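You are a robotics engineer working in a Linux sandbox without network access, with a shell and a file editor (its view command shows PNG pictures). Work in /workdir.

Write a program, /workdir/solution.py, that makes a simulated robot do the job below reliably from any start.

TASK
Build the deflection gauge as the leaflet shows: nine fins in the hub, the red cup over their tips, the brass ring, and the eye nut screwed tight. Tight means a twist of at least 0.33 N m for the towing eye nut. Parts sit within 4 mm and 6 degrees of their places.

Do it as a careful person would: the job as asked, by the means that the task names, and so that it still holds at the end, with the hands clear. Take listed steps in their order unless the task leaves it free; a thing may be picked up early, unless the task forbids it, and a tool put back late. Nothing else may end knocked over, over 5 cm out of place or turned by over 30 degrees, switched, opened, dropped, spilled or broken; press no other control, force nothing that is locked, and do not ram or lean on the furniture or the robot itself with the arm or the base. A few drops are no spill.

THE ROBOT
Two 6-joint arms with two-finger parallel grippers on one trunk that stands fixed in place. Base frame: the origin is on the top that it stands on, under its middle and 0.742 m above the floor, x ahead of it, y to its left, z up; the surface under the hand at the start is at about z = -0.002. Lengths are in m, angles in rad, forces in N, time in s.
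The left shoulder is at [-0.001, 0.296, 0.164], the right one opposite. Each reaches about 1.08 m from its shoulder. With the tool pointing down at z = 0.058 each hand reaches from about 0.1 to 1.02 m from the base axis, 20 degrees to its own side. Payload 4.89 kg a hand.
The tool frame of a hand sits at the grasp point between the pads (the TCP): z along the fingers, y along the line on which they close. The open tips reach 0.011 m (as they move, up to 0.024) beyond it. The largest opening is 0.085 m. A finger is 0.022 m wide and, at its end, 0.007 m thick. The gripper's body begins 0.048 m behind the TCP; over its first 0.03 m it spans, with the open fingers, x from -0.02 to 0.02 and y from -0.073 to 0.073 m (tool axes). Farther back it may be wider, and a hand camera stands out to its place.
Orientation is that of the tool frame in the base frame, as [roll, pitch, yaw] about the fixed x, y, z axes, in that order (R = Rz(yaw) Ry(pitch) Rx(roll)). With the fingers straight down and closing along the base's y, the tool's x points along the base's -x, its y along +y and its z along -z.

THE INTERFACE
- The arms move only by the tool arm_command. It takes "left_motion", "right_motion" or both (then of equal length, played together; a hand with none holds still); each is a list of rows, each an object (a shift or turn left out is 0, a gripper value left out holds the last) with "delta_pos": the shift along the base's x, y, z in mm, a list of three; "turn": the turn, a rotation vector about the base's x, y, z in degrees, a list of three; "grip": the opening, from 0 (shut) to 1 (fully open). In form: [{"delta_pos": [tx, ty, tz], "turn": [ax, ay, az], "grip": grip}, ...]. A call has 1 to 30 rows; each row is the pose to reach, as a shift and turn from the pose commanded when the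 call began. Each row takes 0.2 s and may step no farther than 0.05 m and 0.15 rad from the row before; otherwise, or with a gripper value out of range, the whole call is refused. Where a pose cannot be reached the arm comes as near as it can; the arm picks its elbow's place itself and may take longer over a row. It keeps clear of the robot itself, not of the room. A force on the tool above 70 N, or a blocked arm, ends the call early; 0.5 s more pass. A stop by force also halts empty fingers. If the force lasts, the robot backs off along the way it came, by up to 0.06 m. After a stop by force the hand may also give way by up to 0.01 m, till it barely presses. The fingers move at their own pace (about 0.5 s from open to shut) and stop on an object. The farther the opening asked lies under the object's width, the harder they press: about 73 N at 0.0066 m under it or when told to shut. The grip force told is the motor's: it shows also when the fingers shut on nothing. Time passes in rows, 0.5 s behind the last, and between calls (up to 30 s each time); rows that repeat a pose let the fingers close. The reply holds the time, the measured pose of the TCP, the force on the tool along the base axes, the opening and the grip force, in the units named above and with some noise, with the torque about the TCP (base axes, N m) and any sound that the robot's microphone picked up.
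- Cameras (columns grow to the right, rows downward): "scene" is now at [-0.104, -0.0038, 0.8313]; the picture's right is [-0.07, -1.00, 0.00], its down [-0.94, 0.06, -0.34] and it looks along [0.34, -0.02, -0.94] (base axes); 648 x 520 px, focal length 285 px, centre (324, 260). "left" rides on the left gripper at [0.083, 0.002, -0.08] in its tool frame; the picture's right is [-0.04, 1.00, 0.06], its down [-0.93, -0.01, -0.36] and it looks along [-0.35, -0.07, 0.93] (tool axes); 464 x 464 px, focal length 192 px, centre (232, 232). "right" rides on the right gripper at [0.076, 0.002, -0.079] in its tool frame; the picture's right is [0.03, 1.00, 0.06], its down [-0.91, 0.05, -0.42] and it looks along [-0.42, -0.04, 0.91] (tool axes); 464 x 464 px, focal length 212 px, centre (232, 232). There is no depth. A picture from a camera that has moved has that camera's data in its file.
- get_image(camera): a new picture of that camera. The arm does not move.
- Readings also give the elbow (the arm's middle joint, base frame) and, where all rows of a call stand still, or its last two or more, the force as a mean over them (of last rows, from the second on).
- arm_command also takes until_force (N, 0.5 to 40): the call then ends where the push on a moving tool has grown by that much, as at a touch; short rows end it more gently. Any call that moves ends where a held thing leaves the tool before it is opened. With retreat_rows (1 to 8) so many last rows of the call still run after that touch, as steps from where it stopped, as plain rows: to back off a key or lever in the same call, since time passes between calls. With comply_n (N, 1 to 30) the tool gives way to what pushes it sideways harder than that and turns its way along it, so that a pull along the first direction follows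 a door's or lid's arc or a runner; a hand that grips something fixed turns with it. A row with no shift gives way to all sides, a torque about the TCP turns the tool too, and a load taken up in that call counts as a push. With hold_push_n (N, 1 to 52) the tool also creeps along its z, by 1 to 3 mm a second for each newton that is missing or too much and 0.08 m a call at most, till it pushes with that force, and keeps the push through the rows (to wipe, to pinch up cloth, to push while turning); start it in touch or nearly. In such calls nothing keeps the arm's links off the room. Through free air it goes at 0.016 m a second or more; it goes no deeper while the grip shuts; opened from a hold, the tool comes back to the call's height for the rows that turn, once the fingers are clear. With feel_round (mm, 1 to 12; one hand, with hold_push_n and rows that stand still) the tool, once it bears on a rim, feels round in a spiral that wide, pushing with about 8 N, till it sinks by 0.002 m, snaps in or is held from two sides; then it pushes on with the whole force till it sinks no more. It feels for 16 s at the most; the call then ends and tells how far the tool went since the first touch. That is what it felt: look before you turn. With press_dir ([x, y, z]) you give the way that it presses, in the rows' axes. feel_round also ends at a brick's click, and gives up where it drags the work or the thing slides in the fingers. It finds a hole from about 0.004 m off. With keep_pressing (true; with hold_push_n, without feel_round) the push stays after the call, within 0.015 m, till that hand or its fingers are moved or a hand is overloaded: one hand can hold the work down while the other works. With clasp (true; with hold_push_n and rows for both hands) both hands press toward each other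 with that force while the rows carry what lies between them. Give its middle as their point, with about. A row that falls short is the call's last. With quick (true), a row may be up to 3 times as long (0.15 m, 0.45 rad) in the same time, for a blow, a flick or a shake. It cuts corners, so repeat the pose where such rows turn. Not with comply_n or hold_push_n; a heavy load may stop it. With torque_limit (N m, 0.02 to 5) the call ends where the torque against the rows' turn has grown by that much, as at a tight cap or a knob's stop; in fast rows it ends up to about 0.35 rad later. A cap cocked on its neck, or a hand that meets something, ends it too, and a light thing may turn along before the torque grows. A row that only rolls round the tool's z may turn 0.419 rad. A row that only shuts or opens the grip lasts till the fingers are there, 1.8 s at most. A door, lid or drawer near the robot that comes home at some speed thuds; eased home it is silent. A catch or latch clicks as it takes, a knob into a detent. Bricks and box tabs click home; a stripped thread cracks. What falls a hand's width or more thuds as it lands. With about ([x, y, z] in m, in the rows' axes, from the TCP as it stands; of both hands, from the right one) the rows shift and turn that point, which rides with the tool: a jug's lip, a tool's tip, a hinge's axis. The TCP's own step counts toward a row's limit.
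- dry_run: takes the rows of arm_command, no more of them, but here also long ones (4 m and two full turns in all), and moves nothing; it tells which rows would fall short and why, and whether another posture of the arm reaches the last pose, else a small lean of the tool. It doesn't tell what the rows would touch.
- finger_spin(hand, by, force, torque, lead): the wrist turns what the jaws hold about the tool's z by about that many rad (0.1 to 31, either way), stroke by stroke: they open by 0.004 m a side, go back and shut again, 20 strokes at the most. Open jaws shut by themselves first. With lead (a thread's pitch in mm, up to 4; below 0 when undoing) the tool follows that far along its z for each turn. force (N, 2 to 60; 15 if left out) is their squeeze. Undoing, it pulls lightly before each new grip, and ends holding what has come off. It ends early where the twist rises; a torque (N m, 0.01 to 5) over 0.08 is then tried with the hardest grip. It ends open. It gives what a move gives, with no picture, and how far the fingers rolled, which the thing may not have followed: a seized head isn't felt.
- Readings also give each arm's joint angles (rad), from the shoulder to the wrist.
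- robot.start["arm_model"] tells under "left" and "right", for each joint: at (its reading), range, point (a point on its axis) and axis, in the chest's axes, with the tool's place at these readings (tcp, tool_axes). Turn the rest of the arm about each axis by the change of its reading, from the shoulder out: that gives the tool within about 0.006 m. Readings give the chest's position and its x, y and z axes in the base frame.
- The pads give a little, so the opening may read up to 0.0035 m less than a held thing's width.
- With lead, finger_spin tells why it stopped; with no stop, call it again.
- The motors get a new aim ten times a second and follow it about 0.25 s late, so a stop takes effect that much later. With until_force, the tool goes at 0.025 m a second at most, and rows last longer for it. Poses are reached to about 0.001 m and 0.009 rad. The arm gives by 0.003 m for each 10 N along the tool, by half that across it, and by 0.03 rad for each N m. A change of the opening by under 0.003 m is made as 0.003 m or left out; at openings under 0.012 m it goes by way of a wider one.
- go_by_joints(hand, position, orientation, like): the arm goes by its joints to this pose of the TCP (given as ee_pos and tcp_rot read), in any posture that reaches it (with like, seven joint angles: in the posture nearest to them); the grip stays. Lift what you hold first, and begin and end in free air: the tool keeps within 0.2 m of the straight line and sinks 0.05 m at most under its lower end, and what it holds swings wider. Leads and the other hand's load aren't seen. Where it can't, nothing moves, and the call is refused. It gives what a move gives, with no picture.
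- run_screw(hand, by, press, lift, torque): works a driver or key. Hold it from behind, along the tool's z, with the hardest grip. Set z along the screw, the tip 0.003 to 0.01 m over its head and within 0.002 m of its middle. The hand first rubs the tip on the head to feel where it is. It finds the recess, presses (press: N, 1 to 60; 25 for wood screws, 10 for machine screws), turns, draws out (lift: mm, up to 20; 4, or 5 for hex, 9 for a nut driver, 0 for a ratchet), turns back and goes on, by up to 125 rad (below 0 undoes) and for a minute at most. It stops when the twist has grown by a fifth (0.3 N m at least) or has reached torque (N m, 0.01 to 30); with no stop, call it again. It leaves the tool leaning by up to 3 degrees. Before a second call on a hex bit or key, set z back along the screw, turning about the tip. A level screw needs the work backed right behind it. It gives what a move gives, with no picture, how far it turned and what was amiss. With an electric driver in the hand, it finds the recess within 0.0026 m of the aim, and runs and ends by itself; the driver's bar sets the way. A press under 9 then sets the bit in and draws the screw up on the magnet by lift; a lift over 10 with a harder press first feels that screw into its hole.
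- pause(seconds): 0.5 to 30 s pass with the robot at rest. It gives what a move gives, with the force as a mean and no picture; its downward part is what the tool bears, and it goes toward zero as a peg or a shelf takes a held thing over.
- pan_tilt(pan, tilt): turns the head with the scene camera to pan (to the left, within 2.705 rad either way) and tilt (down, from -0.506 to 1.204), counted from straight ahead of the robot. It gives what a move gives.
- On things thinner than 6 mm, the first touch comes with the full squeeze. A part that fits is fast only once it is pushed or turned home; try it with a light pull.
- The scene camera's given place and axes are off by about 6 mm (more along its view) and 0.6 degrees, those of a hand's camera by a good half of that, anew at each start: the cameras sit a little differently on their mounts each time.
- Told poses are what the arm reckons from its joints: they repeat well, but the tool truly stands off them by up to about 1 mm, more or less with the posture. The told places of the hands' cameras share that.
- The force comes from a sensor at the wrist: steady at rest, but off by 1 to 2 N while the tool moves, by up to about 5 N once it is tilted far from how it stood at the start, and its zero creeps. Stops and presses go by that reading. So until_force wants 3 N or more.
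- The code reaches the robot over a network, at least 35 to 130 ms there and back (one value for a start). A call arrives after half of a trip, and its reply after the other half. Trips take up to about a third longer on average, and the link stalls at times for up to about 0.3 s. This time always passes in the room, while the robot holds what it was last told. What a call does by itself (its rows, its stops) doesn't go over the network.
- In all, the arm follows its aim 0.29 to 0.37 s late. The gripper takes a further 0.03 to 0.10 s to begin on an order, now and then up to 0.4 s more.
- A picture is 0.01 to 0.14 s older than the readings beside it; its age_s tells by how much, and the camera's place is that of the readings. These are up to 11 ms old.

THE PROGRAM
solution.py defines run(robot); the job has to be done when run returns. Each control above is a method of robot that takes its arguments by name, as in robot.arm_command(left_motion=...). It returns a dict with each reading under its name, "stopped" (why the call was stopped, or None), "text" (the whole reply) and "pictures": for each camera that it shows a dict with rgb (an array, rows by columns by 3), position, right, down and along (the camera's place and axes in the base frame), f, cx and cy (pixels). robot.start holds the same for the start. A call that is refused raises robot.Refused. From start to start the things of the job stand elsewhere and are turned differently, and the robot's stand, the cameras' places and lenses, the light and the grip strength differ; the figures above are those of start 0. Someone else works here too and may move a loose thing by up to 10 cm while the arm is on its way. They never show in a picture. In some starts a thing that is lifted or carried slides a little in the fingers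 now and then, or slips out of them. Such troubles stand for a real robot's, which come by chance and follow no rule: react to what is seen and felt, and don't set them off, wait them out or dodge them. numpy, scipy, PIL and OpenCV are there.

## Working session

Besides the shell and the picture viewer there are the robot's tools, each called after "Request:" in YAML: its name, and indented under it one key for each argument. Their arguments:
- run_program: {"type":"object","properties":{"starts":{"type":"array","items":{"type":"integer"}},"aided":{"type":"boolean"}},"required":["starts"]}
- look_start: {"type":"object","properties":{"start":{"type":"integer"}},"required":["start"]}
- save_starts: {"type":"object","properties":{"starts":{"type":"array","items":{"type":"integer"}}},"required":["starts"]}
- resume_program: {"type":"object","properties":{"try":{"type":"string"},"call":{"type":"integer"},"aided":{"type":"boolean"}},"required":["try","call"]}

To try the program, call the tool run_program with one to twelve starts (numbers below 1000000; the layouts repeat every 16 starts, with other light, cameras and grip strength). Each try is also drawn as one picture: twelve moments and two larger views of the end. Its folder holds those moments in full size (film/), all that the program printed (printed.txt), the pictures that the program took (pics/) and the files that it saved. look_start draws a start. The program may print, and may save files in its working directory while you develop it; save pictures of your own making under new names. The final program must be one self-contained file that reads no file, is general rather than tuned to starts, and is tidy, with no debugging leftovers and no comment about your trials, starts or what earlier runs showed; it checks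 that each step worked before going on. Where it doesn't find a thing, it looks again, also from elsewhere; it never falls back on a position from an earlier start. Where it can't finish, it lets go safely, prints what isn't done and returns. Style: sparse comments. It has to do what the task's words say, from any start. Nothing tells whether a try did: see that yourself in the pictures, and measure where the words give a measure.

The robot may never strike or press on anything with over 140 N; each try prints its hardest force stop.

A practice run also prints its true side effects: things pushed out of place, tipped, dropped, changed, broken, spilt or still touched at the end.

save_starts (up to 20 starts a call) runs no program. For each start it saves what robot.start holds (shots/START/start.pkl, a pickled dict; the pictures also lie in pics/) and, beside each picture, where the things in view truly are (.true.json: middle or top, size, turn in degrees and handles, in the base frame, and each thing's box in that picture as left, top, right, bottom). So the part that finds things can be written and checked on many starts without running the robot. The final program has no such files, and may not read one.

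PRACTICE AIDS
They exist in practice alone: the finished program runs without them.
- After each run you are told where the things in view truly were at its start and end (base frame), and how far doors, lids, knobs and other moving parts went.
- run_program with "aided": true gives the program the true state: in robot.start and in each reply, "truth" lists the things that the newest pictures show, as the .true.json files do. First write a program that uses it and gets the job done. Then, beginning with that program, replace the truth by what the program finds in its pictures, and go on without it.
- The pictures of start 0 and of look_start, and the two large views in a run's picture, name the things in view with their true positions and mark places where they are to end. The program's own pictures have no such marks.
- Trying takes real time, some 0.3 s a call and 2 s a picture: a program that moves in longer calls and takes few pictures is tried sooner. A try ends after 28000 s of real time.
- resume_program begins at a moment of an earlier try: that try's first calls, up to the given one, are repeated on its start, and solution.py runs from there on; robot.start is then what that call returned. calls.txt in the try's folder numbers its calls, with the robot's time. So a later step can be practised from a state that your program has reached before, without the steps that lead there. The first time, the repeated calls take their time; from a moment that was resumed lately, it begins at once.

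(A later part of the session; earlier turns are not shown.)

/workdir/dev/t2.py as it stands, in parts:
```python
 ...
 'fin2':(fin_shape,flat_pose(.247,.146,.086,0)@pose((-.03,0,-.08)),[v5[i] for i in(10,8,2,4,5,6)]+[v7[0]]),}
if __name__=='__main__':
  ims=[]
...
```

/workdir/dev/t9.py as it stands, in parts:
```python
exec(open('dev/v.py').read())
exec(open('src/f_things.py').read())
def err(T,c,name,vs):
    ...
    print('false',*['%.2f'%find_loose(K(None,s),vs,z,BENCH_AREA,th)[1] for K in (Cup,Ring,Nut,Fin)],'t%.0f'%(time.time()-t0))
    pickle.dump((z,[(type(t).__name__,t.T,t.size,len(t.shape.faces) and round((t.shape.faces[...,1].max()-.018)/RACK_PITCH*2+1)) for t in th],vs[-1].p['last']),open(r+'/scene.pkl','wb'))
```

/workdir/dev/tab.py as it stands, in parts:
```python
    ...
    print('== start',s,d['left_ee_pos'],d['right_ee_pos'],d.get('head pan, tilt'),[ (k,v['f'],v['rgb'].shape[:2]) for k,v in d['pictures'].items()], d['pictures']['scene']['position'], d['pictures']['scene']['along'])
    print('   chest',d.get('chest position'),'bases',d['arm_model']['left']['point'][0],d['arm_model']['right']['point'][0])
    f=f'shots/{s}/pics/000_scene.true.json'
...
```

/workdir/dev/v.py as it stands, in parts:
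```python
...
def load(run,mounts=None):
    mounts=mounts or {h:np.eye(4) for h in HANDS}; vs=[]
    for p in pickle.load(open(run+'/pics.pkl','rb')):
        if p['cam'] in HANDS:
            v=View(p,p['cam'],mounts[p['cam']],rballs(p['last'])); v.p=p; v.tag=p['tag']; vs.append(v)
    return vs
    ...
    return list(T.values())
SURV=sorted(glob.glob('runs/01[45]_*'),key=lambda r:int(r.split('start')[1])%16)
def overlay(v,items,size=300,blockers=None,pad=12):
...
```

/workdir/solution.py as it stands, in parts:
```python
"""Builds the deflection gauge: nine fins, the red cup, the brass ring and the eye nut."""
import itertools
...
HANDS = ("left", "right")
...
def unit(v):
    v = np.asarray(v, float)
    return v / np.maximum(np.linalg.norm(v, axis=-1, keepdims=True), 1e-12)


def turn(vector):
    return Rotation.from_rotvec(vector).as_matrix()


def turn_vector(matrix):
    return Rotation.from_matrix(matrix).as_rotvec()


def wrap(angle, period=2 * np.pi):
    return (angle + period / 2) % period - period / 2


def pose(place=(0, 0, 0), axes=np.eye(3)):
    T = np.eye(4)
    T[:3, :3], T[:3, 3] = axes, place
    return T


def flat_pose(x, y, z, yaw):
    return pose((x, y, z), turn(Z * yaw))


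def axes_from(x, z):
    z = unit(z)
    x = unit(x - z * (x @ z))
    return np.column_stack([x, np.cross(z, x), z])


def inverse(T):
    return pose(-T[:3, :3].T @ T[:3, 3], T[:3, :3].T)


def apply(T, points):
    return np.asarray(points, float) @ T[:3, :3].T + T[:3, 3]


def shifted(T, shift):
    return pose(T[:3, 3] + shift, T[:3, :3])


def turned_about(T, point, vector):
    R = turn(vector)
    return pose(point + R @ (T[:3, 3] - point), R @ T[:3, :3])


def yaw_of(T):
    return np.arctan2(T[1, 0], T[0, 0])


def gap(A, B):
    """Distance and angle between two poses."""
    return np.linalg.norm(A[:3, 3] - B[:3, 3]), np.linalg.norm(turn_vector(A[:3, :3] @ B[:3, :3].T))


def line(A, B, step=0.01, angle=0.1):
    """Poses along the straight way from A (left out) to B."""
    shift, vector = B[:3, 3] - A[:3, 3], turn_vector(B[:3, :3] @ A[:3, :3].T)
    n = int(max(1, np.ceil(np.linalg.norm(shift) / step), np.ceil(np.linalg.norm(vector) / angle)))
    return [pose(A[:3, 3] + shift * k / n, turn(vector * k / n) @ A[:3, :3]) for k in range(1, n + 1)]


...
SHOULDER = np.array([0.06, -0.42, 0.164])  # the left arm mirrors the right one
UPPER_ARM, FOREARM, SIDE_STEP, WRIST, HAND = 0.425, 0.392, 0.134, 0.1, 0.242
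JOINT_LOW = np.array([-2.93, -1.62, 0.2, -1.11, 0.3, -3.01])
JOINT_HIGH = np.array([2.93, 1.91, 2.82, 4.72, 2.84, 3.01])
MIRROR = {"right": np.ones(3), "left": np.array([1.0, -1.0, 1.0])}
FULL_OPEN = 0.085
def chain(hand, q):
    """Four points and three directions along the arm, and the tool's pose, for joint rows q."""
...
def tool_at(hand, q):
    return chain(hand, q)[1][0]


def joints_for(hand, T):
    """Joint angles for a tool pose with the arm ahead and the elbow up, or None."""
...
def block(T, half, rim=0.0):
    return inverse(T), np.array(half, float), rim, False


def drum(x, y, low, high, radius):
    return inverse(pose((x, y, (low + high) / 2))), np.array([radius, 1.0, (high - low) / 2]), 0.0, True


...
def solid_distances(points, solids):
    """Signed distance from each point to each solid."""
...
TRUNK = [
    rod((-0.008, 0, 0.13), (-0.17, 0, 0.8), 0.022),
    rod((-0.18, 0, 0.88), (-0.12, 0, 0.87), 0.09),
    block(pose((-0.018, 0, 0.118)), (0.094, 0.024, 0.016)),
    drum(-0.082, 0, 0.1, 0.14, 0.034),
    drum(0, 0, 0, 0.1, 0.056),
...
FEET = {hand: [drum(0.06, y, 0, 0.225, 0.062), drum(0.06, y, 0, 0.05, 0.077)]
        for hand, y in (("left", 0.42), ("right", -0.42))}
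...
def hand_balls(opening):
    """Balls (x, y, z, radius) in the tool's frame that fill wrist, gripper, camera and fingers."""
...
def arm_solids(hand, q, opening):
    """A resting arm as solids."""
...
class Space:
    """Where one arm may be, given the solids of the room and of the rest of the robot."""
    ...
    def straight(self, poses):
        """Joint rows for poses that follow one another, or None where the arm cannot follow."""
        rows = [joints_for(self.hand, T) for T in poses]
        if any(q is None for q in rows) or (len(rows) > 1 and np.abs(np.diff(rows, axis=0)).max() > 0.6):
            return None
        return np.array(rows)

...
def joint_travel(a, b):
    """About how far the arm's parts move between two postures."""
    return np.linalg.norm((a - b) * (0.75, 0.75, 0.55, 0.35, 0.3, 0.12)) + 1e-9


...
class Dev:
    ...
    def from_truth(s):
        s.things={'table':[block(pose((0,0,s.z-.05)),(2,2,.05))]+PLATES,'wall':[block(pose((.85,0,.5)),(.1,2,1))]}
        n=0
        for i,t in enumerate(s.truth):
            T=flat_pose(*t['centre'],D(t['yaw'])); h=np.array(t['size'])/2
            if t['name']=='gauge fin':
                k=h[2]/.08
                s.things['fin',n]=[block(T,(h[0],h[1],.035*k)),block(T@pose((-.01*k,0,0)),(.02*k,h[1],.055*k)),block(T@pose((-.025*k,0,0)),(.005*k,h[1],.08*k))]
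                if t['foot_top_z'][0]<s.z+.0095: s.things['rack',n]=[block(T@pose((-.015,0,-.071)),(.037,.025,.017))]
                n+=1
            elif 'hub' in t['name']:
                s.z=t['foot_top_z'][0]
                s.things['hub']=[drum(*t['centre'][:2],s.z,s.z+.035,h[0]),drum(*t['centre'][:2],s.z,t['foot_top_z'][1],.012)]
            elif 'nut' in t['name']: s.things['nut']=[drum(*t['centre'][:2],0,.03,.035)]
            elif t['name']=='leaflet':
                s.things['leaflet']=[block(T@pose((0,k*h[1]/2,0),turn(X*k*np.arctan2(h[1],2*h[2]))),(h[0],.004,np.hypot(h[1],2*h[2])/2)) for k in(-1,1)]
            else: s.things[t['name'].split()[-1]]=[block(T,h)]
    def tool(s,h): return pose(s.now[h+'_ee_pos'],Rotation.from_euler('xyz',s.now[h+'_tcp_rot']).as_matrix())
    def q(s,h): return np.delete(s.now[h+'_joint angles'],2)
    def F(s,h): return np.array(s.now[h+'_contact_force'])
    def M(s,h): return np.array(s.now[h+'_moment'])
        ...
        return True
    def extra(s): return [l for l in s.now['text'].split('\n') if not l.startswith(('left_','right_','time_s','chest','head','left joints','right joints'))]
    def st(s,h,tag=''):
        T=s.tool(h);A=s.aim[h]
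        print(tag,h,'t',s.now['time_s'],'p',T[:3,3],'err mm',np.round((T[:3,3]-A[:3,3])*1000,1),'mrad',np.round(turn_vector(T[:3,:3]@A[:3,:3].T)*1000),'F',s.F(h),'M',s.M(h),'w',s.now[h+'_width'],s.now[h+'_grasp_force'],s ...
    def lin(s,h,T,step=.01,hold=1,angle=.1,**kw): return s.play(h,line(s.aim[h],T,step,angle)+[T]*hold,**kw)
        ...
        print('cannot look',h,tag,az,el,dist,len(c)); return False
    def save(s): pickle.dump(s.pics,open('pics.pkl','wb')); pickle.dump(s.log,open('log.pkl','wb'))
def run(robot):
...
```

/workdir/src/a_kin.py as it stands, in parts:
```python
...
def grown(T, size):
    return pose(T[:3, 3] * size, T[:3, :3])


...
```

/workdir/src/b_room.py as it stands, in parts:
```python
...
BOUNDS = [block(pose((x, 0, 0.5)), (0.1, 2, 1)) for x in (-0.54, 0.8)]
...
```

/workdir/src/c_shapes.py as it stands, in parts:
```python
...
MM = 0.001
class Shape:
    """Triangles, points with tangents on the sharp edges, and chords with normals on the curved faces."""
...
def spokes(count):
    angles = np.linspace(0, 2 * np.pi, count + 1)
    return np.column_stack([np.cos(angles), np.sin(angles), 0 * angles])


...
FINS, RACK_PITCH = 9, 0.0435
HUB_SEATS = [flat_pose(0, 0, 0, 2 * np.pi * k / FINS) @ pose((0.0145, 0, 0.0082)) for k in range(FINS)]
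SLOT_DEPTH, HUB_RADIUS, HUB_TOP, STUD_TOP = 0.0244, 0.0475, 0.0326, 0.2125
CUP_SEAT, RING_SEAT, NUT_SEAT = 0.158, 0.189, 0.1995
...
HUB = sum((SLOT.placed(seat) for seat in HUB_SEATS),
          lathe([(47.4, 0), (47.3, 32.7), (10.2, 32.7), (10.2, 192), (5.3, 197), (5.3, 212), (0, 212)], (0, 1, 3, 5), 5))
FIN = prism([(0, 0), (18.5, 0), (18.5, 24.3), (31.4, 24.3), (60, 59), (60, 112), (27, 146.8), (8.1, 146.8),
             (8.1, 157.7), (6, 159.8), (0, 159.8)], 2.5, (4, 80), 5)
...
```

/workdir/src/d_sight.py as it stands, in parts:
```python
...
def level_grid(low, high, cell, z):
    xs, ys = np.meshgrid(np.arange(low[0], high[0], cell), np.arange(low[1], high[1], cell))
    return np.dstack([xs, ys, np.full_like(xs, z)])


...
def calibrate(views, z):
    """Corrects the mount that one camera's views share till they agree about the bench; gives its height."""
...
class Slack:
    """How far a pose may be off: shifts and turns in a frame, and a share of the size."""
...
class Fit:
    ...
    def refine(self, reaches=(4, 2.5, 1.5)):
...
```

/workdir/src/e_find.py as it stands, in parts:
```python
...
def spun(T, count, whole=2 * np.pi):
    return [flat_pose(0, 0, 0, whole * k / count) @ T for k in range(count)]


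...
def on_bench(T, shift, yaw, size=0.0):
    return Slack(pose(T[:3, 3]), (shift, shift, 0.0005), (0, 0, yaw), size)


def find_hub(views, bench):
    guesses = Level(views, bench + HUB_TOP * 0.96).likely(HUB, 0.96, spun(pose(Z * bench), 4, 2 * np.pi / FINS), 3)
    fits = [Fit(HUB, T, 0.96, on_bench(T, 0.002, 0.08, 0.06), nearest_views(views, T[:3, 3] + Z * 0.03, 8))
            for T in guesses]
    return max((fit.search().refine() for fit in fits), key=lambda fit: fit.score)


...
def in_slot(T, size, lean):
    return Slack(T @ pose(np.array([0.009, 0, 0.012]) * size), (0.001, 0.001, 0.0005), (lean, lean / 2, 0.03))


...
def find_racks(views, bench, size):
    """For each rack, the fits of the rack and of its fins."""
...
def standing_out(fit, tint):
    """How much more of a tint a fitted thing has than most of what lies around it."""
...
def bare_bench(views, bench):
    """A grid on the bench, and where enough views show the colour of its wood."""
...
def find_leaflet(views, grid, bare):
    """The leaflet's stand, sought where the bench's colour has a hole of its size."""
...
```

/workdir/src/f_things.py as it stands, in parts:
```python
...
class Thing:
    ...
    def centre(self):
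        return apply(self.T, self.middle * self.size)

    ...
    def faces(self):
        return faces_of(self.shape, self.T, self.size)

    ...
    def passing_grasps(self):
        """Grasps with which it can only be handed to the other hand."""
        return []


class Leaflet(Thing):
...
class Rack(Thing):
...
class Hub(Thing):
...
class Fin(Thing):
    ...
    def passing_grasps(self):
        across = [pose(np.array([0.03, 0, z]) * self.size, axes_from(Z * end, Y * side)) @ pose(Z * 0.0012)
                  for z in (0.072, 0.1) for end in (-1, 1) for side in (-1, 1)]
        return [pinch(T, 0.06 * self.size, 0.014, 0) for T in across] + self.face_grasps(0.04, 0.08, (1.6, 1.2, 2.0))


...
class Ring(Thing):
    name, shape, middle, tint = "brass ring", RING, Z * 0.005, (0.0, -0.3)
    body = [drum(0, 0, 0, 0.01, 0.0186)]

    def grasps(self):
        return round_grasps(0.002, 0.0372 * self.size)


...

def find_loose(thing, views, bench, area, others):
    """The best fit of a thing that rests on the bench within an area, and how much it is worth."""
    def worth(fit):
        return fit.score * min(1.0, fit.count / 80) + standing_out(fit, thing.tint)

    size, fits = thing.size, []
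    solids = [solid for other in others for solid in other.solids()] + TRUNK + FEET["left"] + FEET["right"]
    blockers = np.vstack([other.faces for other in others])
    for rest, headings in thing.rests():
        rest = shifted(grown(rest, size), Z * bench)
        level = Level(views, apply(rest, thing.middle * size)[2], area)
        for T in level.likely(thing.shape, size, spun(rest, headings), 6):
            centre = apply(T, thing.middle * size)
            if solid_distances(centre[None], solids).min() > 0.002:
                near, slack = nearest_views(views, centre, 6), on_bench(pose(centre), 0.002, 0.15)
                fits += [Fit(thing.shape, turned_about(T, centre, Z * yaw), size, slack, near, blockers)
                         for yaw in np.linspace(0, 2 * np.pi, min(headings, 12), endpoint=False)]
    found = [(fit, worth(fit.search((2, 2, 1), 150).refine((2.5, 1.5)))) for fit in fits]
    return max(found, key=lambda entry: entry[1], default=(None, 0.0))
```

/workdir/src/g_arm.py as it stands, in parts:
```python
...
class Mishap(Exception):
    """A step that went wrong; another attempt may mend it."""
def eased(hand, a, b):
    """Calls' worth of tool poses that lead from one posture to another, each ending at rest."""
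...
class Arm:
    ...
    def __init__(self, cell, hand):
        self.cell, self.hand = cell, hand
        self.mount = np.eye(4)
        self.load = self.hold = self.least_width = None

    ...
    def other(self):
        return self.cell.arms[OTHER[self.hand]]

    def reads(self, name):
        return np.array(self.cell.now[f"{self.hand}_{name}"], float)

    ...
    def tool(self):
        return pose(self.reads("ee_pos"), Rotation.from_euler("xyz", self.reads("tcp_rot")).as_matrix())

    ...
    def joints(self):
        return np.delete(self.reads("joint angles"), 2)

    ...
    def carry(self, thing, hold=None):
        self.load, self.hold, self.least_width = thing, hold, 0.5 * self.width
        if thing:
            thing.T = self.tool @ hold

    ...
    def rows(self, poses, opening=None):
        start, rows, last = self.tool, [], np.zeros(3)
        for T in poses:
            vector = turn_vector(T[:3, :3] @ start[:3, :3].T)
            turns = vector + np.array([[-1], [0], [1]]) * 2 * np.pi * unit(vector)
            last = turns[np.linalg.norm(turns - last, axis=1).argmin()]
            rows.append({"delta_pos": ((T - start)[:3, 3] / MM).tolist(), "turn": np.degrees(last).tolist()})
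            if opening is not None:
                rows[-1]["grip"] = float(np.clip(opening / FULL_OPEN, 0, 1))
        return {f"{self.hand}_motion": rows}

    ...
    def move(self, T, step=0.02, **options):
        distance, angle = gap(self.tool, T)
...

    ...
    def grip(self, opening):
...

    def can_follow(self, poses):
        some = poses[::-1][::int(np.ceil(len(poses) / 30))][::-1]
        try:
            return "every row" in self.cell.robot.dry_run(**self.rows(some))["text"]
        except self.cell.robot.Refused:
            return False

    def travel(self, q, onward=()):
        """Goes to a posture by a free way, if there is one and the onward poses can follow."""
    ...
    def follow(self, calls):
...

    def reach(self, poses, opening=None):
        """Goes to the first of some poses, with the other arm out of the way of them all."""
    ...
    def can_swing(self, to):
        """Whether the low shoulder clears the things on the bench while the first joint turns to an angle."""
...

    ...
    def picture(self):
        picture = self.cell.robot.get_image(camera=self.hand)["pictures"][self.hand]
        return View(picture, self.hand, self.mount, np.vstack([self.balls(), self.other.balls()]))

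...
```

```bash
cd /workdir && cat > src/h_cell.py <<'E'


# ---------------------------------------------------------------- what is where

def lookout(hand, q1, out, target, roll):
    """A posture with the given first joint whose camera looks from high up toward a target."""
    ahead, side = np.array([np.cos(q1), np.sin(q1), 0]), np.array([-np.sin(q1), np.cos(q1), 0])
    wrist = (SHOULDER * (1, 1, 0) + SIDE_STEP * side + out * ahead + (HIGH + HAND) * Z) * MIRROR[hand]
    lean = np.cross(-Z, unit(target - wrist))
    z = turn(unit(lean) * min(np.arcsin(np.linalg.norm(lean)), 0.6)) @ -Z
    q = joints_for(hand, pose((*(wrist + HAND * z)[:2], HIGH), axes_from(-ahead * MIRROR[hand], z)))
    return None if q is None else np.append(q[:5], roll)


HIGH = 0.35


class Cell:
    """The robot and what it knows of the bench."""

    def __init__(self, robot):
        self.robot, self.now, self.rng = robot, robot.start, np.random.default_rng(0)
        self.arms = {hand: Arm(self, hand) for hand in HANDS}
        self.bench, self.things = -0.005, []
        self.hub, self.fins, self.cup, self.ring, self.nut = None, [], None, None, None

    def room(self, skip=()):
        solids = [solid for thing in self.things if thing not in skip for solid in thing.solids()]
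        return [block(pose(Z * (self.bench - 0.05)), (2, 2, 0.05))] + BOUNDS + solids

    def fold(self):
        """Lifts both hands high and draws them in, without sweeping the shoulders over the bench."""
        for arm in self.arms.values():
            arm.shift(Z * max(0.0, HIGH - arm.tool[2, 3]), 0.03, opening=0.016)
        for arm in self.arms.values():
            q, usual = arm.joints, joints_for(arm.hand, arm.tool)
            folded = np.array([q[0], -0.6, 2.0, 1.4, np.pi / 2, np.clip(q[5], -2.9, 2.9)])
            if usual is not None and np.abs(usual - q).max() < 0.1 and q[0] < 1.1:
                arm.follow(eased(arm.hand, q, folded))
                continue
            for folded[0] in (q[0], min(q[0], 1.0)):
                T = tool_at(arm.hand, folded)
                self.now = self.robot.go_by_joints(
                    hand=arm.hand, position=T[:3, 3].tolist(), like=np.insert(folded, 2, 0).tolist(),
                    orientation=Rotation.from_matrix(T[:3, :3]).as_euler("xyz").tolist())

    def look_round(self, arm):
        views, q1 = [], arm.joints[0]
        rolls = np.linspace(2.6, -2.6, 7) * (1 if arm.joints[5] > 0 else -1)
        for roll, out, y in zip(rolls, (0.25, 0.5, 0.25, 0.38, 0.25, 0.5, 0.25), (-0.25, -0.25, 0, 0.25, -0.3, 0, 0.2)):
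            for more in (0, 0.04, -0.05, 0.08, -0.1):
                q = lookout(arm.hand, q1, out + more, (0.17, y, 0) * MIRROR[arm.hand], roll)
                if q is not None and abs(q[1]) < 0.7 and arm.space().leeway(np.linspace(arm.joints, q, 20)) > 0.015:
                    calls = eased(arm.hand, arm.joints, q)
                    arm.follow(calls[:-1] + [calls[-1] + calls[-1][-1:]])
                    views.append(arm.picture())
                    break
        return views

    def survey(self):
        self.fold()
        views, self.things = [], []
        for least_q1 in (-np.pi, 0.3, 0.9):
            heights = []
            for arm in self.arms.values():
                if arm.joints[0] < least_q1:
                    arm.travel(np.array([least_q1, -0.5, 1.9, 1.4, np.pi / 2, arm.joints[5]]))
                views += self.look_round(arm)
                heights.append(calibrate([view for view in views if view.hand == arm.hand], self.bench))
            self.bench = np.average([z for z, _ in heights], weights=[matches + 1 for _, matches in heights])
            hub, leaflet = find_hub(views, self.bench), find_leaflet(views, *bare_bench(views, self.bench))
            size = hub.size if hub.score > 0.35 else 0.96
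            racks = find_racks(views, self.bench, size)
            self.hub, self.fins = Hub(hub.T, size), [Fin(fit.T, size) for rack in racks for fit in rack[1:]]
            self.things = [Rack(rack[0].T, size, len(rack) - 1) for rack in racks] + self.fins
            self.things += [Leaflet(leaflet.T, leaflet.size)] * int(leaflet.score > 0.18) + [self.hub] * int(hub.score > 0.35)
            if self.hub in self.things and len(self.fins) >= FINS:
                break
        else:
            raise Mishap("the hub or some of the fins are nowhere to be seen")
        self.cup, self.ring, self.nut = (kind(pose((0.1, 0, self.bench)), size) for kind in (Cup, Ring, Nut))
        for part in [part for part in (self.cup, self.ring, self.nut) if not self.find(part, views, BENCH_AREA)]:
            self.search(part)

    def look(self, point, distances, merit, skip=()):
        for arm in sorted(self.arms.values(), key=lambda arm: (bool(arm.load), np.linalg.norm(arm.tool[:3, 3] - point))):
            view = arm.look(point, distances, merit, skip)
            if view:
                return view
        return None

    def look_about(self, point, count, distances, least_rise, skip=()):
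        """Views of a point from several sides."""
        def merit(back):
            return min([0.8] + [np.linalg.norm(back - unit(view.eye - point)) for view in views]) * (back[2] > least_rise)

        views = []
        for _ in range(count):
            views += filter(None, [self.look(point, distances, merit, skip)])
        return views

    def find(self, thing, views, area):
        others = [other for other in self.things if other is not thing and (thing is not self.hub or other.seat is None)]
        fit, worth = find_loose(thing, views, self.bench, area, others)
        if fit:
            self.put(thing, fit.T)
        if worth > 0.4:
            self.things.append(thing)
        return worth > 0.4

    def search(self, thing):
        """Looks for a thing where it was last, then all over the bench."""
        last, views = np.append(thing.centre[:2], self.bench), []
        spots = [np.array([x, y, self.bench]) for x in (0.03, 0.26) for y in (-0.3, -0.12, 0.12, 0.3)]
        for spot in [last] + sorted(spots, key=lambda spot: np.linalg.norm(spot - last)):
            views = views[-3:] + self.look_about(spot + Z * 0.04, 3 if spot is last else 2, (0.24, 0.32, 0.4), 0.7)
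            if views and self.find(thing, views, spot[:2] + [[-0.2], [0.2]]):
                self.things.remove(thing)
                close = self.look_about(thing.centre, 2, (0.18, 0.24, 0.32), 0.7)
                if close and self.find(thing, close, thing.centre[:2] + [[-0.11], [0.11]]):
                    return
        raise Mishap(f"the {thing.name} is nowhere to be seen")

    def put(self, thing, T):
        thing.T = T
        for part in self.things:
            if part.seat is not None:
                part.T = self.hub.T @ part.seat

    def fit(self, thing, slack, views, shape=None):
        blockers = np.vstack([other.faces for other in self.things if other is not thing])
        return Fit(shape or thing.shape, thing.T, thing.size, slack, views, blockers)

    def sight(self, thing, view):
        """Brings a thing's pose up to date from one close view; tells whether the thing is there."""
        if any(arm.load is thing for arm in self.arms.values()):
            fit = self.fit(thing, Slack(pose(thing.centre), 0.0015, 0.03), [view])
        elif thing is self.hub:
            fit = self.fit(thing, on_bench(thing.T, 0.003, 0.08), [view], HUB_BASE)
        elif isinstance(thing, Fin) and thing.upright:
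            fit = self.fit(thing, in_slot(thing.T, thing.size, 0.02), [view])
        else:
            fit = self.fit(thing, on_bench(pose(thing.centre), 0.003, 0.1), [view])
        there = worth_of(fit.search((4, 2, 1)).refine(), thing) > 0.35
        if there:
            self.put(thing, fit.T)
        return there

    def lose(self, thing):
        self.things.remove(thing)
        raise Mishap(f"the {thing.name} is no longer where it was")
E
cat > src/i_job.py <<'E'


# ---------------------------------------------------------------- the job

def way_in(T):
    """The tool's poses on its way to a grasp."""
    return [T @ pose(-Z * back) for back in (0.07, 0.045, 0.02, 0.0)]


def way_out(thing):
    """The shift that takes a thing out of its slot or off the bench."""
    return 0.05 * (thing.T[:3, 2] if thing.upright else Z)


def tightness(space, poses):
    """A cost that grows as the arm's way through the poses gets narrower or nearer to its limits."""
    rows = space.straight(poses)
    leeway = -1.0 if rows is None else space.leeway(rows)
    if leeway < 0.001:
        return np.inf
    out = np.hypot(*(chain("right", rows)[0][:, 3, :2] - SHOULDER[:2]).T).min()
    limit = np.minimum(rows - JOINT_LOW, JOINT_HIGH - rows).min()
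    return 150 * max(0.0, 0.01 - leeway) + 20 * max(0.0, 0.22 - out) + 5 * max(0.0, 0.15 - limit)


def in_pad_plane(T):
    """What is left of a small offset in the tool's frame once the pads have shut."""
    return pose(T[:3, 3] * (1, 0, 1), turn(turn_vector(T[:3, :3]) * Y))


class Job(Cell):
    POKES = np.array([(0, 0), (7, 0), (-7, 0), (0, 6), (0, -6), (14, 0), (-14, 0), (8, 6), (-8, -6), (8, -6), (-8, 6)]) * 1e-4

    def seats(self, part):
        """Poses on the hub where the part may go next, each with a cost."""
        if not isinstance(part, Fin):
            height = {self.cup: CUP_SEAT, self.ring: RING_SEAT, self.nut: NUT_SEAT}[part]
            return [(0.0, T) for T in spun(pose(Z * height * part.size), 16)]
        slots = [grown(seat, part.size) for seat in HUB_SEATS]
        filled = [any(fin.seat is not None and np.allclose(fin.seat, T) for fin in self.fins) for T in slots]
        return [(0.0 if filled[k - 1] or not any(filled) else 3.0 if filled[(k + 1) % FINS] else 6.0, slots[k])
                for k in range(FINS) if not filled[k]]

    def way_down(self, part, hold, seat):
        """The tool's poses on the way to a seat: well clear of it, just above its mouth, and home."""
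        if isinstance(part, Fin):
            shifts = (0.018, 0, 0.07), (0, 0, SLOT_DEPTH * part.size + 0.005), (0, 0, 0)
        else:
            mouth = STUD_TOP * part.size - seat[2, 3]
            shifts = Z * (mouth + 0.03), Z * (mouth + 0.004), Z * 0
        return [self.hub.T @ seat @ pose(shift) @ inverse(hold) for shift in shifts]

    def ways_to_seat(self, arm, part, hold, opening):
        space = arm.space(opening, [part], alone=True)
        loaded = arm.space(opening, [self.hub] + self.seated(), part, hold, alone=True)
        options = []
        for cost, seat in self.seats(part):
            poses = self.way_down(part, hold, seat)
            cost += tightness(space, poses)
            if cost < np.inf and tightness(loaded, poses) < np.inf:
                q = joints_for(arm.hand, poses[0])
                unwound = abs(q[5] * MIRROR[arm.hand][1] + 2.7) if part is self.nut else 0.0
                options += [(cost + unwound + 0.2 * joint_travel(q, arm.joints), seat)] * int(arm.can_swing(q[0]))
        return sorted(options, key=lambda option: option[0])

    def seated(self):
        return [thing for thing in self.things if thing.seat is not None]

    def ways_to_grip(self, thing, grasps, arms, lift):
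        options = []
        for arm in arms:
            spaces = {opening: arm.space(opening, [thing], alone=not arm.other.load) for _, _, opening, _ in grasps}
            for grasp in grasps:
                poses = way_in(thing.T @ grasp.T)
                cost = grasp.cost + tightness(spaces[grasp.opening], poses + [shifted(poses[-1], lift)])
                if cost < np.inf:
                    q = joints_for(arm.hand, poses[0])
                    options += [(cost + 0.3 * joint_travel(q, arm.joints), arm, thing, grasp)] * int(arm.can_swing(q[0]))
        return sorted(options, key=lambda option: option[0])

    def take(self, arm, thing, grasp):
        """Goes over a thing, looks at it once more and shuts the fingers on it; False if there is no way to it."""
        if not arm.reach(way_in(thing.T @ grasp.T), grasp.opening):
            return False
        before, seen = thing.T, thing if thing.seat is None else self.hub
        if not self.sight(seen, arm.picture()) and arm.other.load is not thing:
            self.lose(seen)
        if gap(before @ grasp.T, thing.T @ grasp.T)[0] > 0.006:
            raise Mishap(f"the {thing.name} has shifted")
        poses = way_in(thing.T @ grasp.T)
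        arm.move(poses[1], 0.01)
        if arm.move(poses[-1], 0.005, until_force=5):
            arm.grip(0.0)
            if abs(arm.width - grasp.width) < 0.0025:
                arm.carry(thing, in_pad_plane(inverse(arm.tool) @ poses[-1]) @ inverse(grasp.T))
                return True
            arm.grip(grasp.opening)
        arm.move(poses[0], 0.01)
        raise Mishap(f"the fingers did not get hold of the {thing.name}")

    def let_go(self, arm, play=0.012):
        arm.carry(None)
        arm.grip(arm.width + play)
        arm.move(way_in(arm.tool)[0], 0.01)

    def meeting(self, giver, part, hold, opening):
        """A pose of the part in the air and a grasp with which the other hand can take it over and seat it."""
        taker, given, best = giver.other, hand_balls(opening), (np.inf, None)

        def apart(grasp):
            taking = hand_balls(grasp.opening)
            between = apply(hold @ grasp.T, taking[:, :3])[:, None] - given[:, :3]
            return (np.linalg.norm(between, axis=-1) - taking[:, 3:] - given[:, 3]).min()

        grasps = sorted((grasp for grasp in part.grasps() if apart(grasp) > 0.001), key=lambda grasp: grasp.cost)[:8]
        grasps = [grasp for grasp in grasps if self.ways_to_seat(taker, part, inverse(grasp.T), grasp.opening)]
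        giving = giver.space(opening, load=part, hold=hold, alone=True)
        for grasp in itertools.islice(itertools.cycle(grasps), 300):
            a, b = inverse(hold)[:3, 2], grasp.T[:3, 2]
            R = axes_from(-Z, Y * MIRROR[giver.hand]) @ axes_from(a + b + self.rng.normal(0, 0.1, 3), a - b).T
            T = pose(self.rng.uniform((0.12, -0.25, 0.1), (0.34, 0.25, 0.42)), turn(self.rng.normal(0, 0.35, 3)) @ R)
            poses = way_in(T @ inverse(hold))
            cost = tightness(giving, poses) + T[2, 3]
            if cost < best[0]:
                q = joints_for(giver.hand, poses[-1])
                taking = Space(taker.hand, hand_balls(grasp.opening), giving.room, arm_solids(giver.hand, q, opening)[:-2])
                cost += tightness(taking, way_in(T @ grasp.T))
                if cost < best[0]:
                    cost += 30 * max(0.0, 0.03 - min(giving.leeway(q), taking.leeway(joints_for(taker.hand, T @ grasp.T))))
                    best = min(best, (cost, (T, grasp)), key=lambda option: option[0])
        return best[1]

    def hand_over(self, giver):
        part = giver.load
        for _ in range(4):
            meeting = self.meeting(giver, part, giver.hold, giver.width + 0.012)
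            if meeting and giver.reach(way_in(meeting[0] @ inverse(giver.hold))[::-1]):
                self.measure_hold(giver, giver.picture(), 0.003, 0.003, 0.06)
                if self.take(giver.other, part, meeting[1]):
                    self.let_go(giver)
                    return giver.other
        raise Mishap(f"the {part.name} cannot be passed to the other hand")

    def fetch(self, parts):
        """Picks up one of the parts, unless one is held already, and gives the arm that can seat it."""
        arm = next((arm for arm in self.arms.values() if arm.load in parts), None) or self.pick_up(parts)
        return arm if self.ways_to_seat(arm, arm.load, arm.hold, arm.width + 0.012) and arm.seating else self.hand_over(arm)

    def pick_up(self, parts):
        for seating in (True, False):
            options = []
            for part in parts:
                grasps = part.grasps() if seating else part.passing_grasps()
                far = 5 * min(np.linalg.norm((part.centre - self.hub.centre)[:2]), 0.2)
                for cost, arm, _, grasp in self.ways_to_grip(part, grasps, self.arms.values(), way_out(part))[:24 // len(parts) + 3]:
                    ways = self.ways_to_seat(arm, part, inverse(grasp.T), grasp.opening) if seating else [(0.0,)]
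                    options += [(cost + far + way[0], arm, part, grasp) for way in ways[:1]]
            for _, arm, part, grasp in sorted(options, key=lambda option: option[0])[:12]:
                if (seating or self.meeting(arm, part, inverse(grasp.T), grasp.opening)) and self.take(arm, part, grasp):
                    arm.seating, arm.other.seating = seating, True
                    arm.shift(way_out(part), 0.008)
                    return arm
        raise Mishap(f"no hand can get at the {parts[0].name}")

    def measure_hold(self, arm, view, across, along, tilt):
        """Finds out how the load sits between the pads."""
        slack = Slack(arm.tool @ pose(Z * 0.006), (across, 0.0003 if view.hand == arm.hand else 0.001, along), (0.002, tilt, 0.002))
        fit = self.fit(arm.load, slack, [view])
        fit = fit.search().refine() if tilt > 0.01 else fit.refine((2.5, 1.5))
        if fit.score > 0.25:
            change = inverse(arm.tool) @ fit.T @ inverse(arm.hold)
            arm.carry(arm.load, (change if tilt <= 0.01 else in_pad_plane(change)) @ arm.hold)

    def bring(self, arm, doubtful):
        """Takes the load over its seat and aligns it there by eye; gives the seat."""
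        part = arm.load
        if doubtful:
            across = arm.tool[:3, 1]
            view = arm.other.look(part.centre, (0.17, 0.22, 0.3), lambda back: abs(back @ across) - 0.55, [part])
            self.measure_hold(arm, view or arm.picture(), 0.004, 0.004, 0.06)
        for _, seat in self.ways_to_seat(arm, part, arm.hold, arm.width + 0.012)[:4]:
            if arm.reach(self.way_down(part, arm.hold, seat)):
                view = arm.picture()
                if not self.sight(self.hub, view):
                    self.lose(self.hub)
                self.measure_hold(arm, view, 0.001, 0.0003, 0.002)
                return seat
        raise Mishap(f"there is no free way to the hub with the {part.name}")

    def lower(self, arm, home, heights, force):
        """Lowers the tool through heights above a pose till it bears; gives the height at which it did."""
        if arm.move(shifted(home, Z * heights[0]), 0.005, until_force=4):
            arm.play([shifted(home, Z * height) for height in heights], until_force=force)
        return arm.tool[2, 3] - home[2, 3]

    def seat_part(self, parts, push_home):
        arm = self.fetch(parts)
        for attempt in range(3):
            seat = self.bring(arm, attempt > 0)
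            clear, mouth, home = self.way_down(arm.load, arm.hold, seat)
            if push_home(arm, home, mouth[2, 3] - home[2, 3], attempt):
                arm.load.seat = seat
                return arm
            arm.shift(Z * max(0.003, mouth[2, 3] - arm.tool[2, 3]), 0.005)
            arm.move(clear, 0.01)
        raise Mishap(f"the {arm.load.name} does not go into its place")

    def poke_fin(self, arm, home, mouth, attempt):
        heights = np.concatenate([mouth - MM * np.arange(10), np.linspace(mouth - 0.012, 0.003, 5), 0.002 - MM * np.arange(13)])
        for offset in self.POKES[:len(self.POKES) if attempt else 1]:
            height = self.lower(arm, shifted(home, arm.load.T[:3, :2] @ offset), heights, 3.5)
            if height < mouth - 0.011 or height > mouth:
                return height < 0.003 and bool(self.now["stopped"])
            arm.shift(Z * 0.005, 0.005)
        return False

    def slide_on(self, arm, home, mouth, depth):
        """Lowers a round part over the shaft, giving way to where the shaft pushes it, till it is within depth of home."""
        free, height = arm.reads("contact_force"), mouth
        for _ in range(6):
            height = self.lower(arm, home, np.linspace(height, depth - 0.009, int(min((height - depth) / MM + 9, 28))), 5)
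            if height < depth or height > mouth:
                return height < depth
            push = (arm.reads("contact_force") - free) * (1, 1, 0)
            home, height = shifted(home, unit(push) * min(0.0003 * np.linalg.norm(push), 0.0008)), height + 0.002
            arm.shift(Z * 0.003, 0.003)
        return False

    def set_fin(self):
        self.let_go(self.seat_part([fin for fin in self.fins if fin.seat is None], self.poke_fin))

    def set_round(self, part):
        self.let_go(self.seat_part([part], lambda arm, home, mouth, _: self.slide_on(arm, home, mouth, 0.0018)))

    def roll(self, arm, angle, step, **options):
        """Turns the tool about the shaft; clockwise from above for an angle over zero."""
        axis, count = self.nut.T[:3, 3], int(np.ceil(abs(angle) / step))
        return arm.play([turned_about(arm.tool, axis, -Z * angle * k / count) for k in range(1, count + 1)], **options)

    def start_nut(self):
        depth = (STUD_TOP - NUT_SEAT) * self.nut.size - 0.002
        arm = self.seat_part([self.nut], lambda arm, home, mouth, _: self.slide_on(arm, home, mouth, depth))
        self.nut.seat = None

    def place_hub(self):
        """Moves the hub a little if the fins and hands would have no room around it."""
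        hub, size = self.hub, self.hub.size
        others = [thing for thing in self.things if thing is not hub and thing.seat is None]
        fixed = TRUNK + FEET["left"] + FEET["right"] + [s for thing in others if isinstance(thing, Leaflet) for s in thing.solids()]
        loose = [solid for thing in others for solid in thing.solids()]
        hands = [drum(*part.centre[:2], 0, 0.15, 0.06) for part in (self.cup, self.ring, self.nut) if part in others]
        around = np.vstack([spokes(18) * out + Z * up for out, up in (
            (0.075 * size, 0.06 * size), (0.075 * size + 0.012, 0.125 * size), (0.05 * size + 0.1, 0.143 * size + 0.09),
            (0.05 * size + 0.118, 0.143 * size + 0.16))])
        base, start, options = spokes(18) * HUB_RADIUS * size + Z * 0.008, hub.T[:3, 3], []
        for place in [start, *level_grid((0.13, -0.16), (0.27, 0.161), 0.01, start[2]).reshape(-1, 3)]:
            gaps = solid_distances(np.linspace(start, place, 12)[:, None] + base, fixed + loose).min((1, 2))
            if gaps.min() >= min(gaps[0] - 0.001, 0.006):
                lack = [max(0.0, need - solid_distances(place + around, solids).min())
                        for solids, need in ((fixed, 0.025), (loose + hands, 0.012))]
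                cost = 30 * lack[0] + 6 * lack[1] + 3 * max(0.0, abs(place[1]) - 0.1) + np.linalg.norm(place - start)
                options.append((cost + 0.1 * (place is not start), place - start))
        for _, shift in sorted(options, key=lambda option: option[0])[:10]:
            if not shift.any():
                return
            for _, arm, _, grasp in self.ways_to_grip(hub, hub.grasps(), self.arms.values(), Z * 0.01)[:30]:
                T = hub.T @ grasp.T
                poses = line(T, shifted(T, shift), 0.015) + way_in(shifted(T, shift))[::-1]
                if tightness(arm.space(grasp.opening, [hub], alone=True), poses) < 1 and self.take(arm, hub, grasp):
                    try:
                        arm.shift(Z * 0.011, 0.003)
                        arm.shift(shift, 0.005, until_force=10)
                        arm.shift(-Z * 0.02, 0.0015, until_force=15)
                    finally:
                        self.put(hub, flat_pose(*hub.T[:2, 3], start[2], yaw_of(hub.T)))
                        self.let_go(arm, 0.02)
                    return

    def attempt(self, step):
        for left in range(5, -1, -1):
            try:
                for part in [self.hub, *self.fins, self.cup, self.ring, self.nut]:
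                    if part not in self.things:
                        self.search(part)
                return step()
            except Mishap as mishap:
                if not left:
                    raise
                print(f"Trying again: {mishap}.")

    def steps(self):
        return [("making room around the hub", self.place_hub),
                *((f"fin {k + 1}", self.set_fin) for k in range(FINS)),
                ("the red cup", lambda: self.set_round(self.cup)),
                ("the brass ring", lambda: self.set_round(self.ring)),
                ("starting the eye nut", self.start_nut)]


def run(robot):
    job = Job(robot)
    job.survey()
    for _, step in job.steps():
        job.attempt(step)
E
python - <<'E'
s=open('src/f_things.py').read()
s=s.replace('''def find_loose(thing, views, bench, area, others):
    """The best fit of a thing that rests on the bench within an area, and how much it is worth."""
    def worth(fit):
        return fit.score * min(1.0, fit.count / 80) + standing_out(fit, thing.tint)

''','''def worth_of(fit, thing):
    return fit.score * min(1.0, fit.count / 50) + standing_out(fit, thing.tint)


def find_loose(thing, views, bench, area, others):
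    """The best fit of a thing that rests on the bench within an area, and how much it is worth."""
''').replace("worth(fit.search((2, 2, 1), 150).refine((2.5, 1.5)))","worth_of(fit.search((2, 2, 1), 150).refine((2.5, 1.5)), thing)")
open('src/f_things.py','w').write(s)
s=open('src/c_shapes.py').read()
s=s.replace("FIN = prism","HUB_BASE = Shape(HUB.faces, HUB.edges[HUB.edges[:, 0, 2] < 0.05], HUB.chords[HUB.chords[:, 0, 2] < 0.1])\nFIN = prism")
open('src/c_shapes.py','w').write(s)
s=open('src/g_arm.py').read()
s=s.replace("self.mount = np.eye(4)\n","self.mount, self.seating = np.eye(4), True\n")
open('src/g_arm.py','w').write(s)
E
cat > dev/wrap.py <<'E'


# ======== dev wrapper
import pickle,time,traceback,base64,zlib
np.set_printoptions(precision=4,suppress=True,linewidth=220)
PICS=[];STATE={}; CTX={'n':0,'truth':[],'tag':'','job':None}
RESUME=None
def r1(v,k=1000): return np.round(np.asarray(v,float)*k,1)
def log(*a): print('%4d %6.1f'%(CTX['n'],CTX['job'].now['time_s']),*a)
class Spy:
    def __init__(s,r): s.r=r; s.start=r.start; s.Refused=r.Refused
    def __getattr__(s,name):
        f=getattr(s.r,name)
        def call(**kw):
            CTX['n']+=1
            try: r=f(**kw)
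            except s.Refused as e: log('   REFUSED',name,str(e)[:200]); raise
            CTX['truth']=r.get('truth',CTX['truth'])
            if name=='get_image':
                p=dict(r['pictures'][kw['camera']]); j=CTX['job']
                p.update(cam=kw['camera'],tag=CTX['tag'],truth=CTX['truth'],n=CTX['n'],last={k:v for k,v in j.now.items() if k not in('pictures','truth','arm_model')},state=snapshot(j))
                p['rgb']=cv2.imencode('.png',p['rgb'])[1]; PICS.append(p)
            elif name=='dry_run':
                if 'every row' not in r['text']: log('   DRY',r['text'][:230].replace('\n',' '))
            else:
                x=[l for l in r['text'].split('\n') if not l.startswith(('left_','right_','time_s','chest','head','left joints','right joints')) and 'changed by as much' not in l]
                if x: log('   NOTE',' | '.join(x)[:230])
            return r
        return call
def snapshot(j):
    if j.nut is None: return None
    allt=list(j.things)+[p for p in [j.hub,*j.fins,j.cup,j.ring,j.nut] if p not in j.things]
    return dict(bench=j.bench,things=[(type(t).__name__,t.T,t.size,t.seat,t in j.things,round((t.shape.faces[...,1].max()-.018)/RACK_PITCH*2+1)) for t in allt],
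                arms={h:(a.mount.copy(),allt.index(a.load) if a.load else None,a.hold,a.least_width,a.seating) for h,a in j.arms.items()})
def restore(j,S):
    j.bench=S['bench']; allt=[]; j.things=[]; j.fins=[]
    for k,T,s,seat,there,slots in S['things']:
        t=Rack(T,s,slots) if k=='Rack' else globals()[k](T,s); t.seat=seat; allt.append(t)
        if there: j.things.append(t)
        if k=='Fin': j.fins.append(t)
        elif k in('Hub','Cup','Ring','Nut'): setattr(j,k.lower(),t)
    for h,(m,i,hold,lw,se) in S['arms'].items():
        a=j.arms[h]; a.mount[:]=m; a.load=None if i is None else allt[i]; a.hold=hold; a.least_width=lw; a.seating=se
TC={'fin':('gauge fin',(.03,0,.08)),'hub':('hub',(0,0,.1063)),'red cup':('cup',(0,0,.0153)),'brass ring':('ring',(0,0,.005)),'eye nut':('nut',(0,0,.029))}
def vs_truth(t):
    name,c=TC[t.name]; c=apply(t.T,np.array(c)*t.size); C=[x for x in CTX['truth'] if name in x['name']]
    if not C: return ''
    x=min(C,key=lambda x:np.linalg.norm(c-x['centre']))
    return 'TRUE-own %s tilt %d/%d'%(r1(t.T[:3,:3].T@(x['centre']-c)),x['tilt'],np.degrees(np.arccos(np.clip(t.T[2,2],-1,1))))
def trace(cls,name,after,before=None):
    f=getattr(cls,name)
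    def g(s,*a,**k):
        b=before(s,*a,**k) if before else None
        r=f(s,*a,**k); after(s,r,b,*a,**k); return r
    setattr(cls,name,g)
LAST={}
trace(Fit,'refine',lambda s,r,b,*a,**k:LAST.update(fit=s))
def delta(A,B): D_=inverse(A)@B; return '%s %s'%(r1(D_[:3,3]),r1(np.degrees(turn_vector(D_[:3,:3])),1))
def fs(): return 'pic %d score %.2f n %d'%(len(PICS)-1,LAST['fit'].score,LAST['fit'].count)
trace(Cell,'sight',lambda s,r,b,t,v:log('  sight',t.name,r,fs(),delta(b,LAST['fit'].T),vs_truth(t)),lambda s,t,v:t.T)
trace(Cell,'find',lambda s,r,b,t,*a:log('  find',t.name,r,t.centre,'pic',len(PICS)-1,vs_truth(t)))
trace(Job,'measure_hold',lambda s,r,b,a,v,*x:log('  hold',a.hand,'by',v.hand,fs(),delta(b,a.hold),vs_truth(a.load)),lambda s,a,*x:a.hold)
trace(Job,'lower',lambda s,r,b,a,*x:log('  lower %.1f'%(r*1000),'stop',bool(s.now['stopped']),'F',r1(a.load.T[:3,:3].T@(a.reads('contact_force')-b),1),'M',r1(a.load.T[:3,:3].T@a.reads('moment'),100)),lambda s,a,*x:a.reads('contact_force'))
trace(Job,'take',lambda s,r,b,a,t,g:log(' take',a.hand,t.name,r,'cost %.2f'%g.cost,t.centre,'w %.1f/%.1f'%(a.width*1000,g.width*1000),'F',a.reads('contact_force'),a.reads('grasp_force')))
trace(Arm,'look',lambda s,r,b,*a,**k:log('  look',s.hand,r and r.eye))
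def run(robot):
    job=CTX['job']=Job(Spy(robot)); t0=time.process_time()
    try:
        first=0
        if RESUME: first,S=pickle.loads(zlib.decompress(base64.b64decode(RESUME))); restore(job,S)
        else:
            CTX['tag']='survey'; job.survey(); log('bench %.1f size %.3f'%(job.bench*1000,job.hub.size),vs_truth(job.hub))
        if 'experiment' in globals(): return experiment(job)
        for k,(name,step) in list(enumerate(job.steps()))[first:]:
            STATE[CTX['n']]=(k,snapshot(job)); CTX['tag']=name; log('STEP',name,'cpu %.0f'%(time.process_time()-t0)); job.attempt(step)
        STATE[CTX['n']]=(k+1,snapshot(job)); log('DONE')
    except Exception: log('FAILED',traceback.format_exc()[-700:])
    finally:
        pickle.dump(PICS,open('pics.pkl','wb')); pickle.dump(STATE,open('state.pkl','wb'))
        open('log.txt','w').write('\n'.join(LINES)+'\n'); _print('\n'.join(l[:200] for l in LINES if 'Trying' in l or 'DONE' in l)[-600:],*[l[-300:] for l in LINES if 'FAILED' in l])
LINES=[]; _print=print
def print(*a): LINES.append(' '.join(map(str,a)))
E
cat > dev/mk.sh <<'E'
#!/bin/bash
# mk.sh [final] | [-r RUN CALL] [extra.py]
cd /workdir
if [ "$1" = final ]; then cat src/?_*.py > solution.py; exit; fi
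cat src/?_*.py dev/wrap.py > solution.py
if [ "$1" = -r ]; then python -c "
import pickle,zlib,base64
print('RESUME=',base64.b64encode(zlib.compress(pickle.dumps(pickle.load(open('$2/state.pkl','rb'))[$3]))))" >> solution.py; shift 3; fi
for f in "$@"; do cat $f >> solution.py; done
python -m py_compile solution.py
E
cat > dev/fake.py <<'E'
# kinematic stand-in: planning only, perception = belief
import sys,glob,pickle,time,traceback
for f in sorted(glob.glob('src/?_*.py')): exec(compile(open(f).read(),f,'exec'))
np.set_printoptions(precision=3,suppress=True,linewidth=200)
class Fake:
    class Refused(Exception): pass
    def __init__(s,last):
        s.q={h:np.delete(last[h+'_joint angles'],2) for h in HANDS}; s.w={h:.016 for h in HANDS}; s.t=0; s.calls=0; s.start=s.reply(); s.want={}
    def reply(s,stopped=None):
        r={'stopped':stopped,'time_s':s.t,'text':''}
        for h in HANDS:
            T=tool_at(h,s.q[h]); r.update({h+'_ee_pos':T[:3,3],h+'_tcp_rot':Rotation.from_matrix(T[:3,:3]).as_euler('xyz'),h+'_joint angles':np.insert(s.q[h],2,0),h+'_width':s.w[h],h+'_contact_force':np.zeros(3),h+'_moment':np.zeros(3)})
        return r
    def poses(s,kw):
        h=[k for k in kw if k.endswith('_motion')][0][:-7]; A=tool_at(h,s.q[h]); rows=kw[h+'_motion']; assert len(rows)<=30,len(rows)
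        return h,[A]+[pose(A[:3,3]+np.array(r['delta_pos'])*MM,turn(np.radians(r['turn']))@A[:3,:3]) for r in rows],rows
    def dry_run(s,**kw):
        h,P,_=s.poses(kw); return {'text':'every row' if all(joints_for(h,T) is not None for T in P[1:]) else 'no'}
    def arm_command(s,**kw):
        h,P,rows=s.poses(kw); s.calls+=1; s.t+=.2*len(rows)+.6
        g=np.array([gap(A,B) for A,B in zip(P,P[1:])]).max(0); assert g[0]<=.05 and g[1]<=.42,g
        s.q[h]=joints_for(h,P[-1]); assert s.q[h] is not None
        if 'grip' in rows[-1]: s.w[h]=rows[-1]['grip']*FULL_OPEN or s.want[h]
        return s.reply()
class Dry(Job):
    def sight(s,t,v): return True
    def measure_hold(s,*a): pass
    def lower(s,arm,home,heights,force): arm.move(home); s.now['stopped']='x'; return 0.
    def take(s,arm,t,g):
        s.robot.want[arm.hand]=g.width; r=super().take(arm,t,g); s.notes.append('%s%s%s'%(arm.hand[0].upper(),'%.1f'%g.cost if g.cost else '','' if r else '!')); return r
Arm.picture=lambda s:None
SURV=sorted(glob.glob('runs/01[45]_*'),key=lambda r:int(r.split('start')[1])%16)
def make(r):
    z,th,last=pickle.load(open(r+'/scene.pkl','rb')); j=Dry(Fake(last)); j.bench=z; j.notes=[]
    for k,T,s,slots in th:
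        t=Rack(T,s,slots) if k=='Rack' else globals()[k](T,s); j.things.append(t)
        if k=='Fin': j.fins.append(t)
        elif k in('Hub','Cup','Ring','Nut'): setattr(j,k.lower(),t)
    return j
def play(j,name):
    t0=time.time(); h0=j.hub.T[:2,3].copy(); ok=True
    try:
        for n,step in j.steps():
            step(); j.notes.append('|')
    except Mishap as e: j.notes.append('FAIL %s: %s'%(n,e)); ok=False
    print(name,h0,j.hub.T[:2,3],''.join(j.notes),'sim %d calls %d cpu %d'%(j.robot.t,j.robot.calls,time.time()-t0),flush=True); return ok
if __name__=='__main__':
    for r in eval('SURV[%s]'%sys.argv[1]): play(make(r),r[14:])
E
export OMP_NUM_THREADS=1 OPENBLAS_NUM_THREADS=1; python dev/fake.py 0:1
```

```text
0 [0.188 0.033] [0.188 0.033] |L|L0.4|L0.4|L0.4|L0.4|L0.4|R0.9|R0.4|R0.4|R|L|L-0.2R| sim 361 calls 160 cpu 14
```

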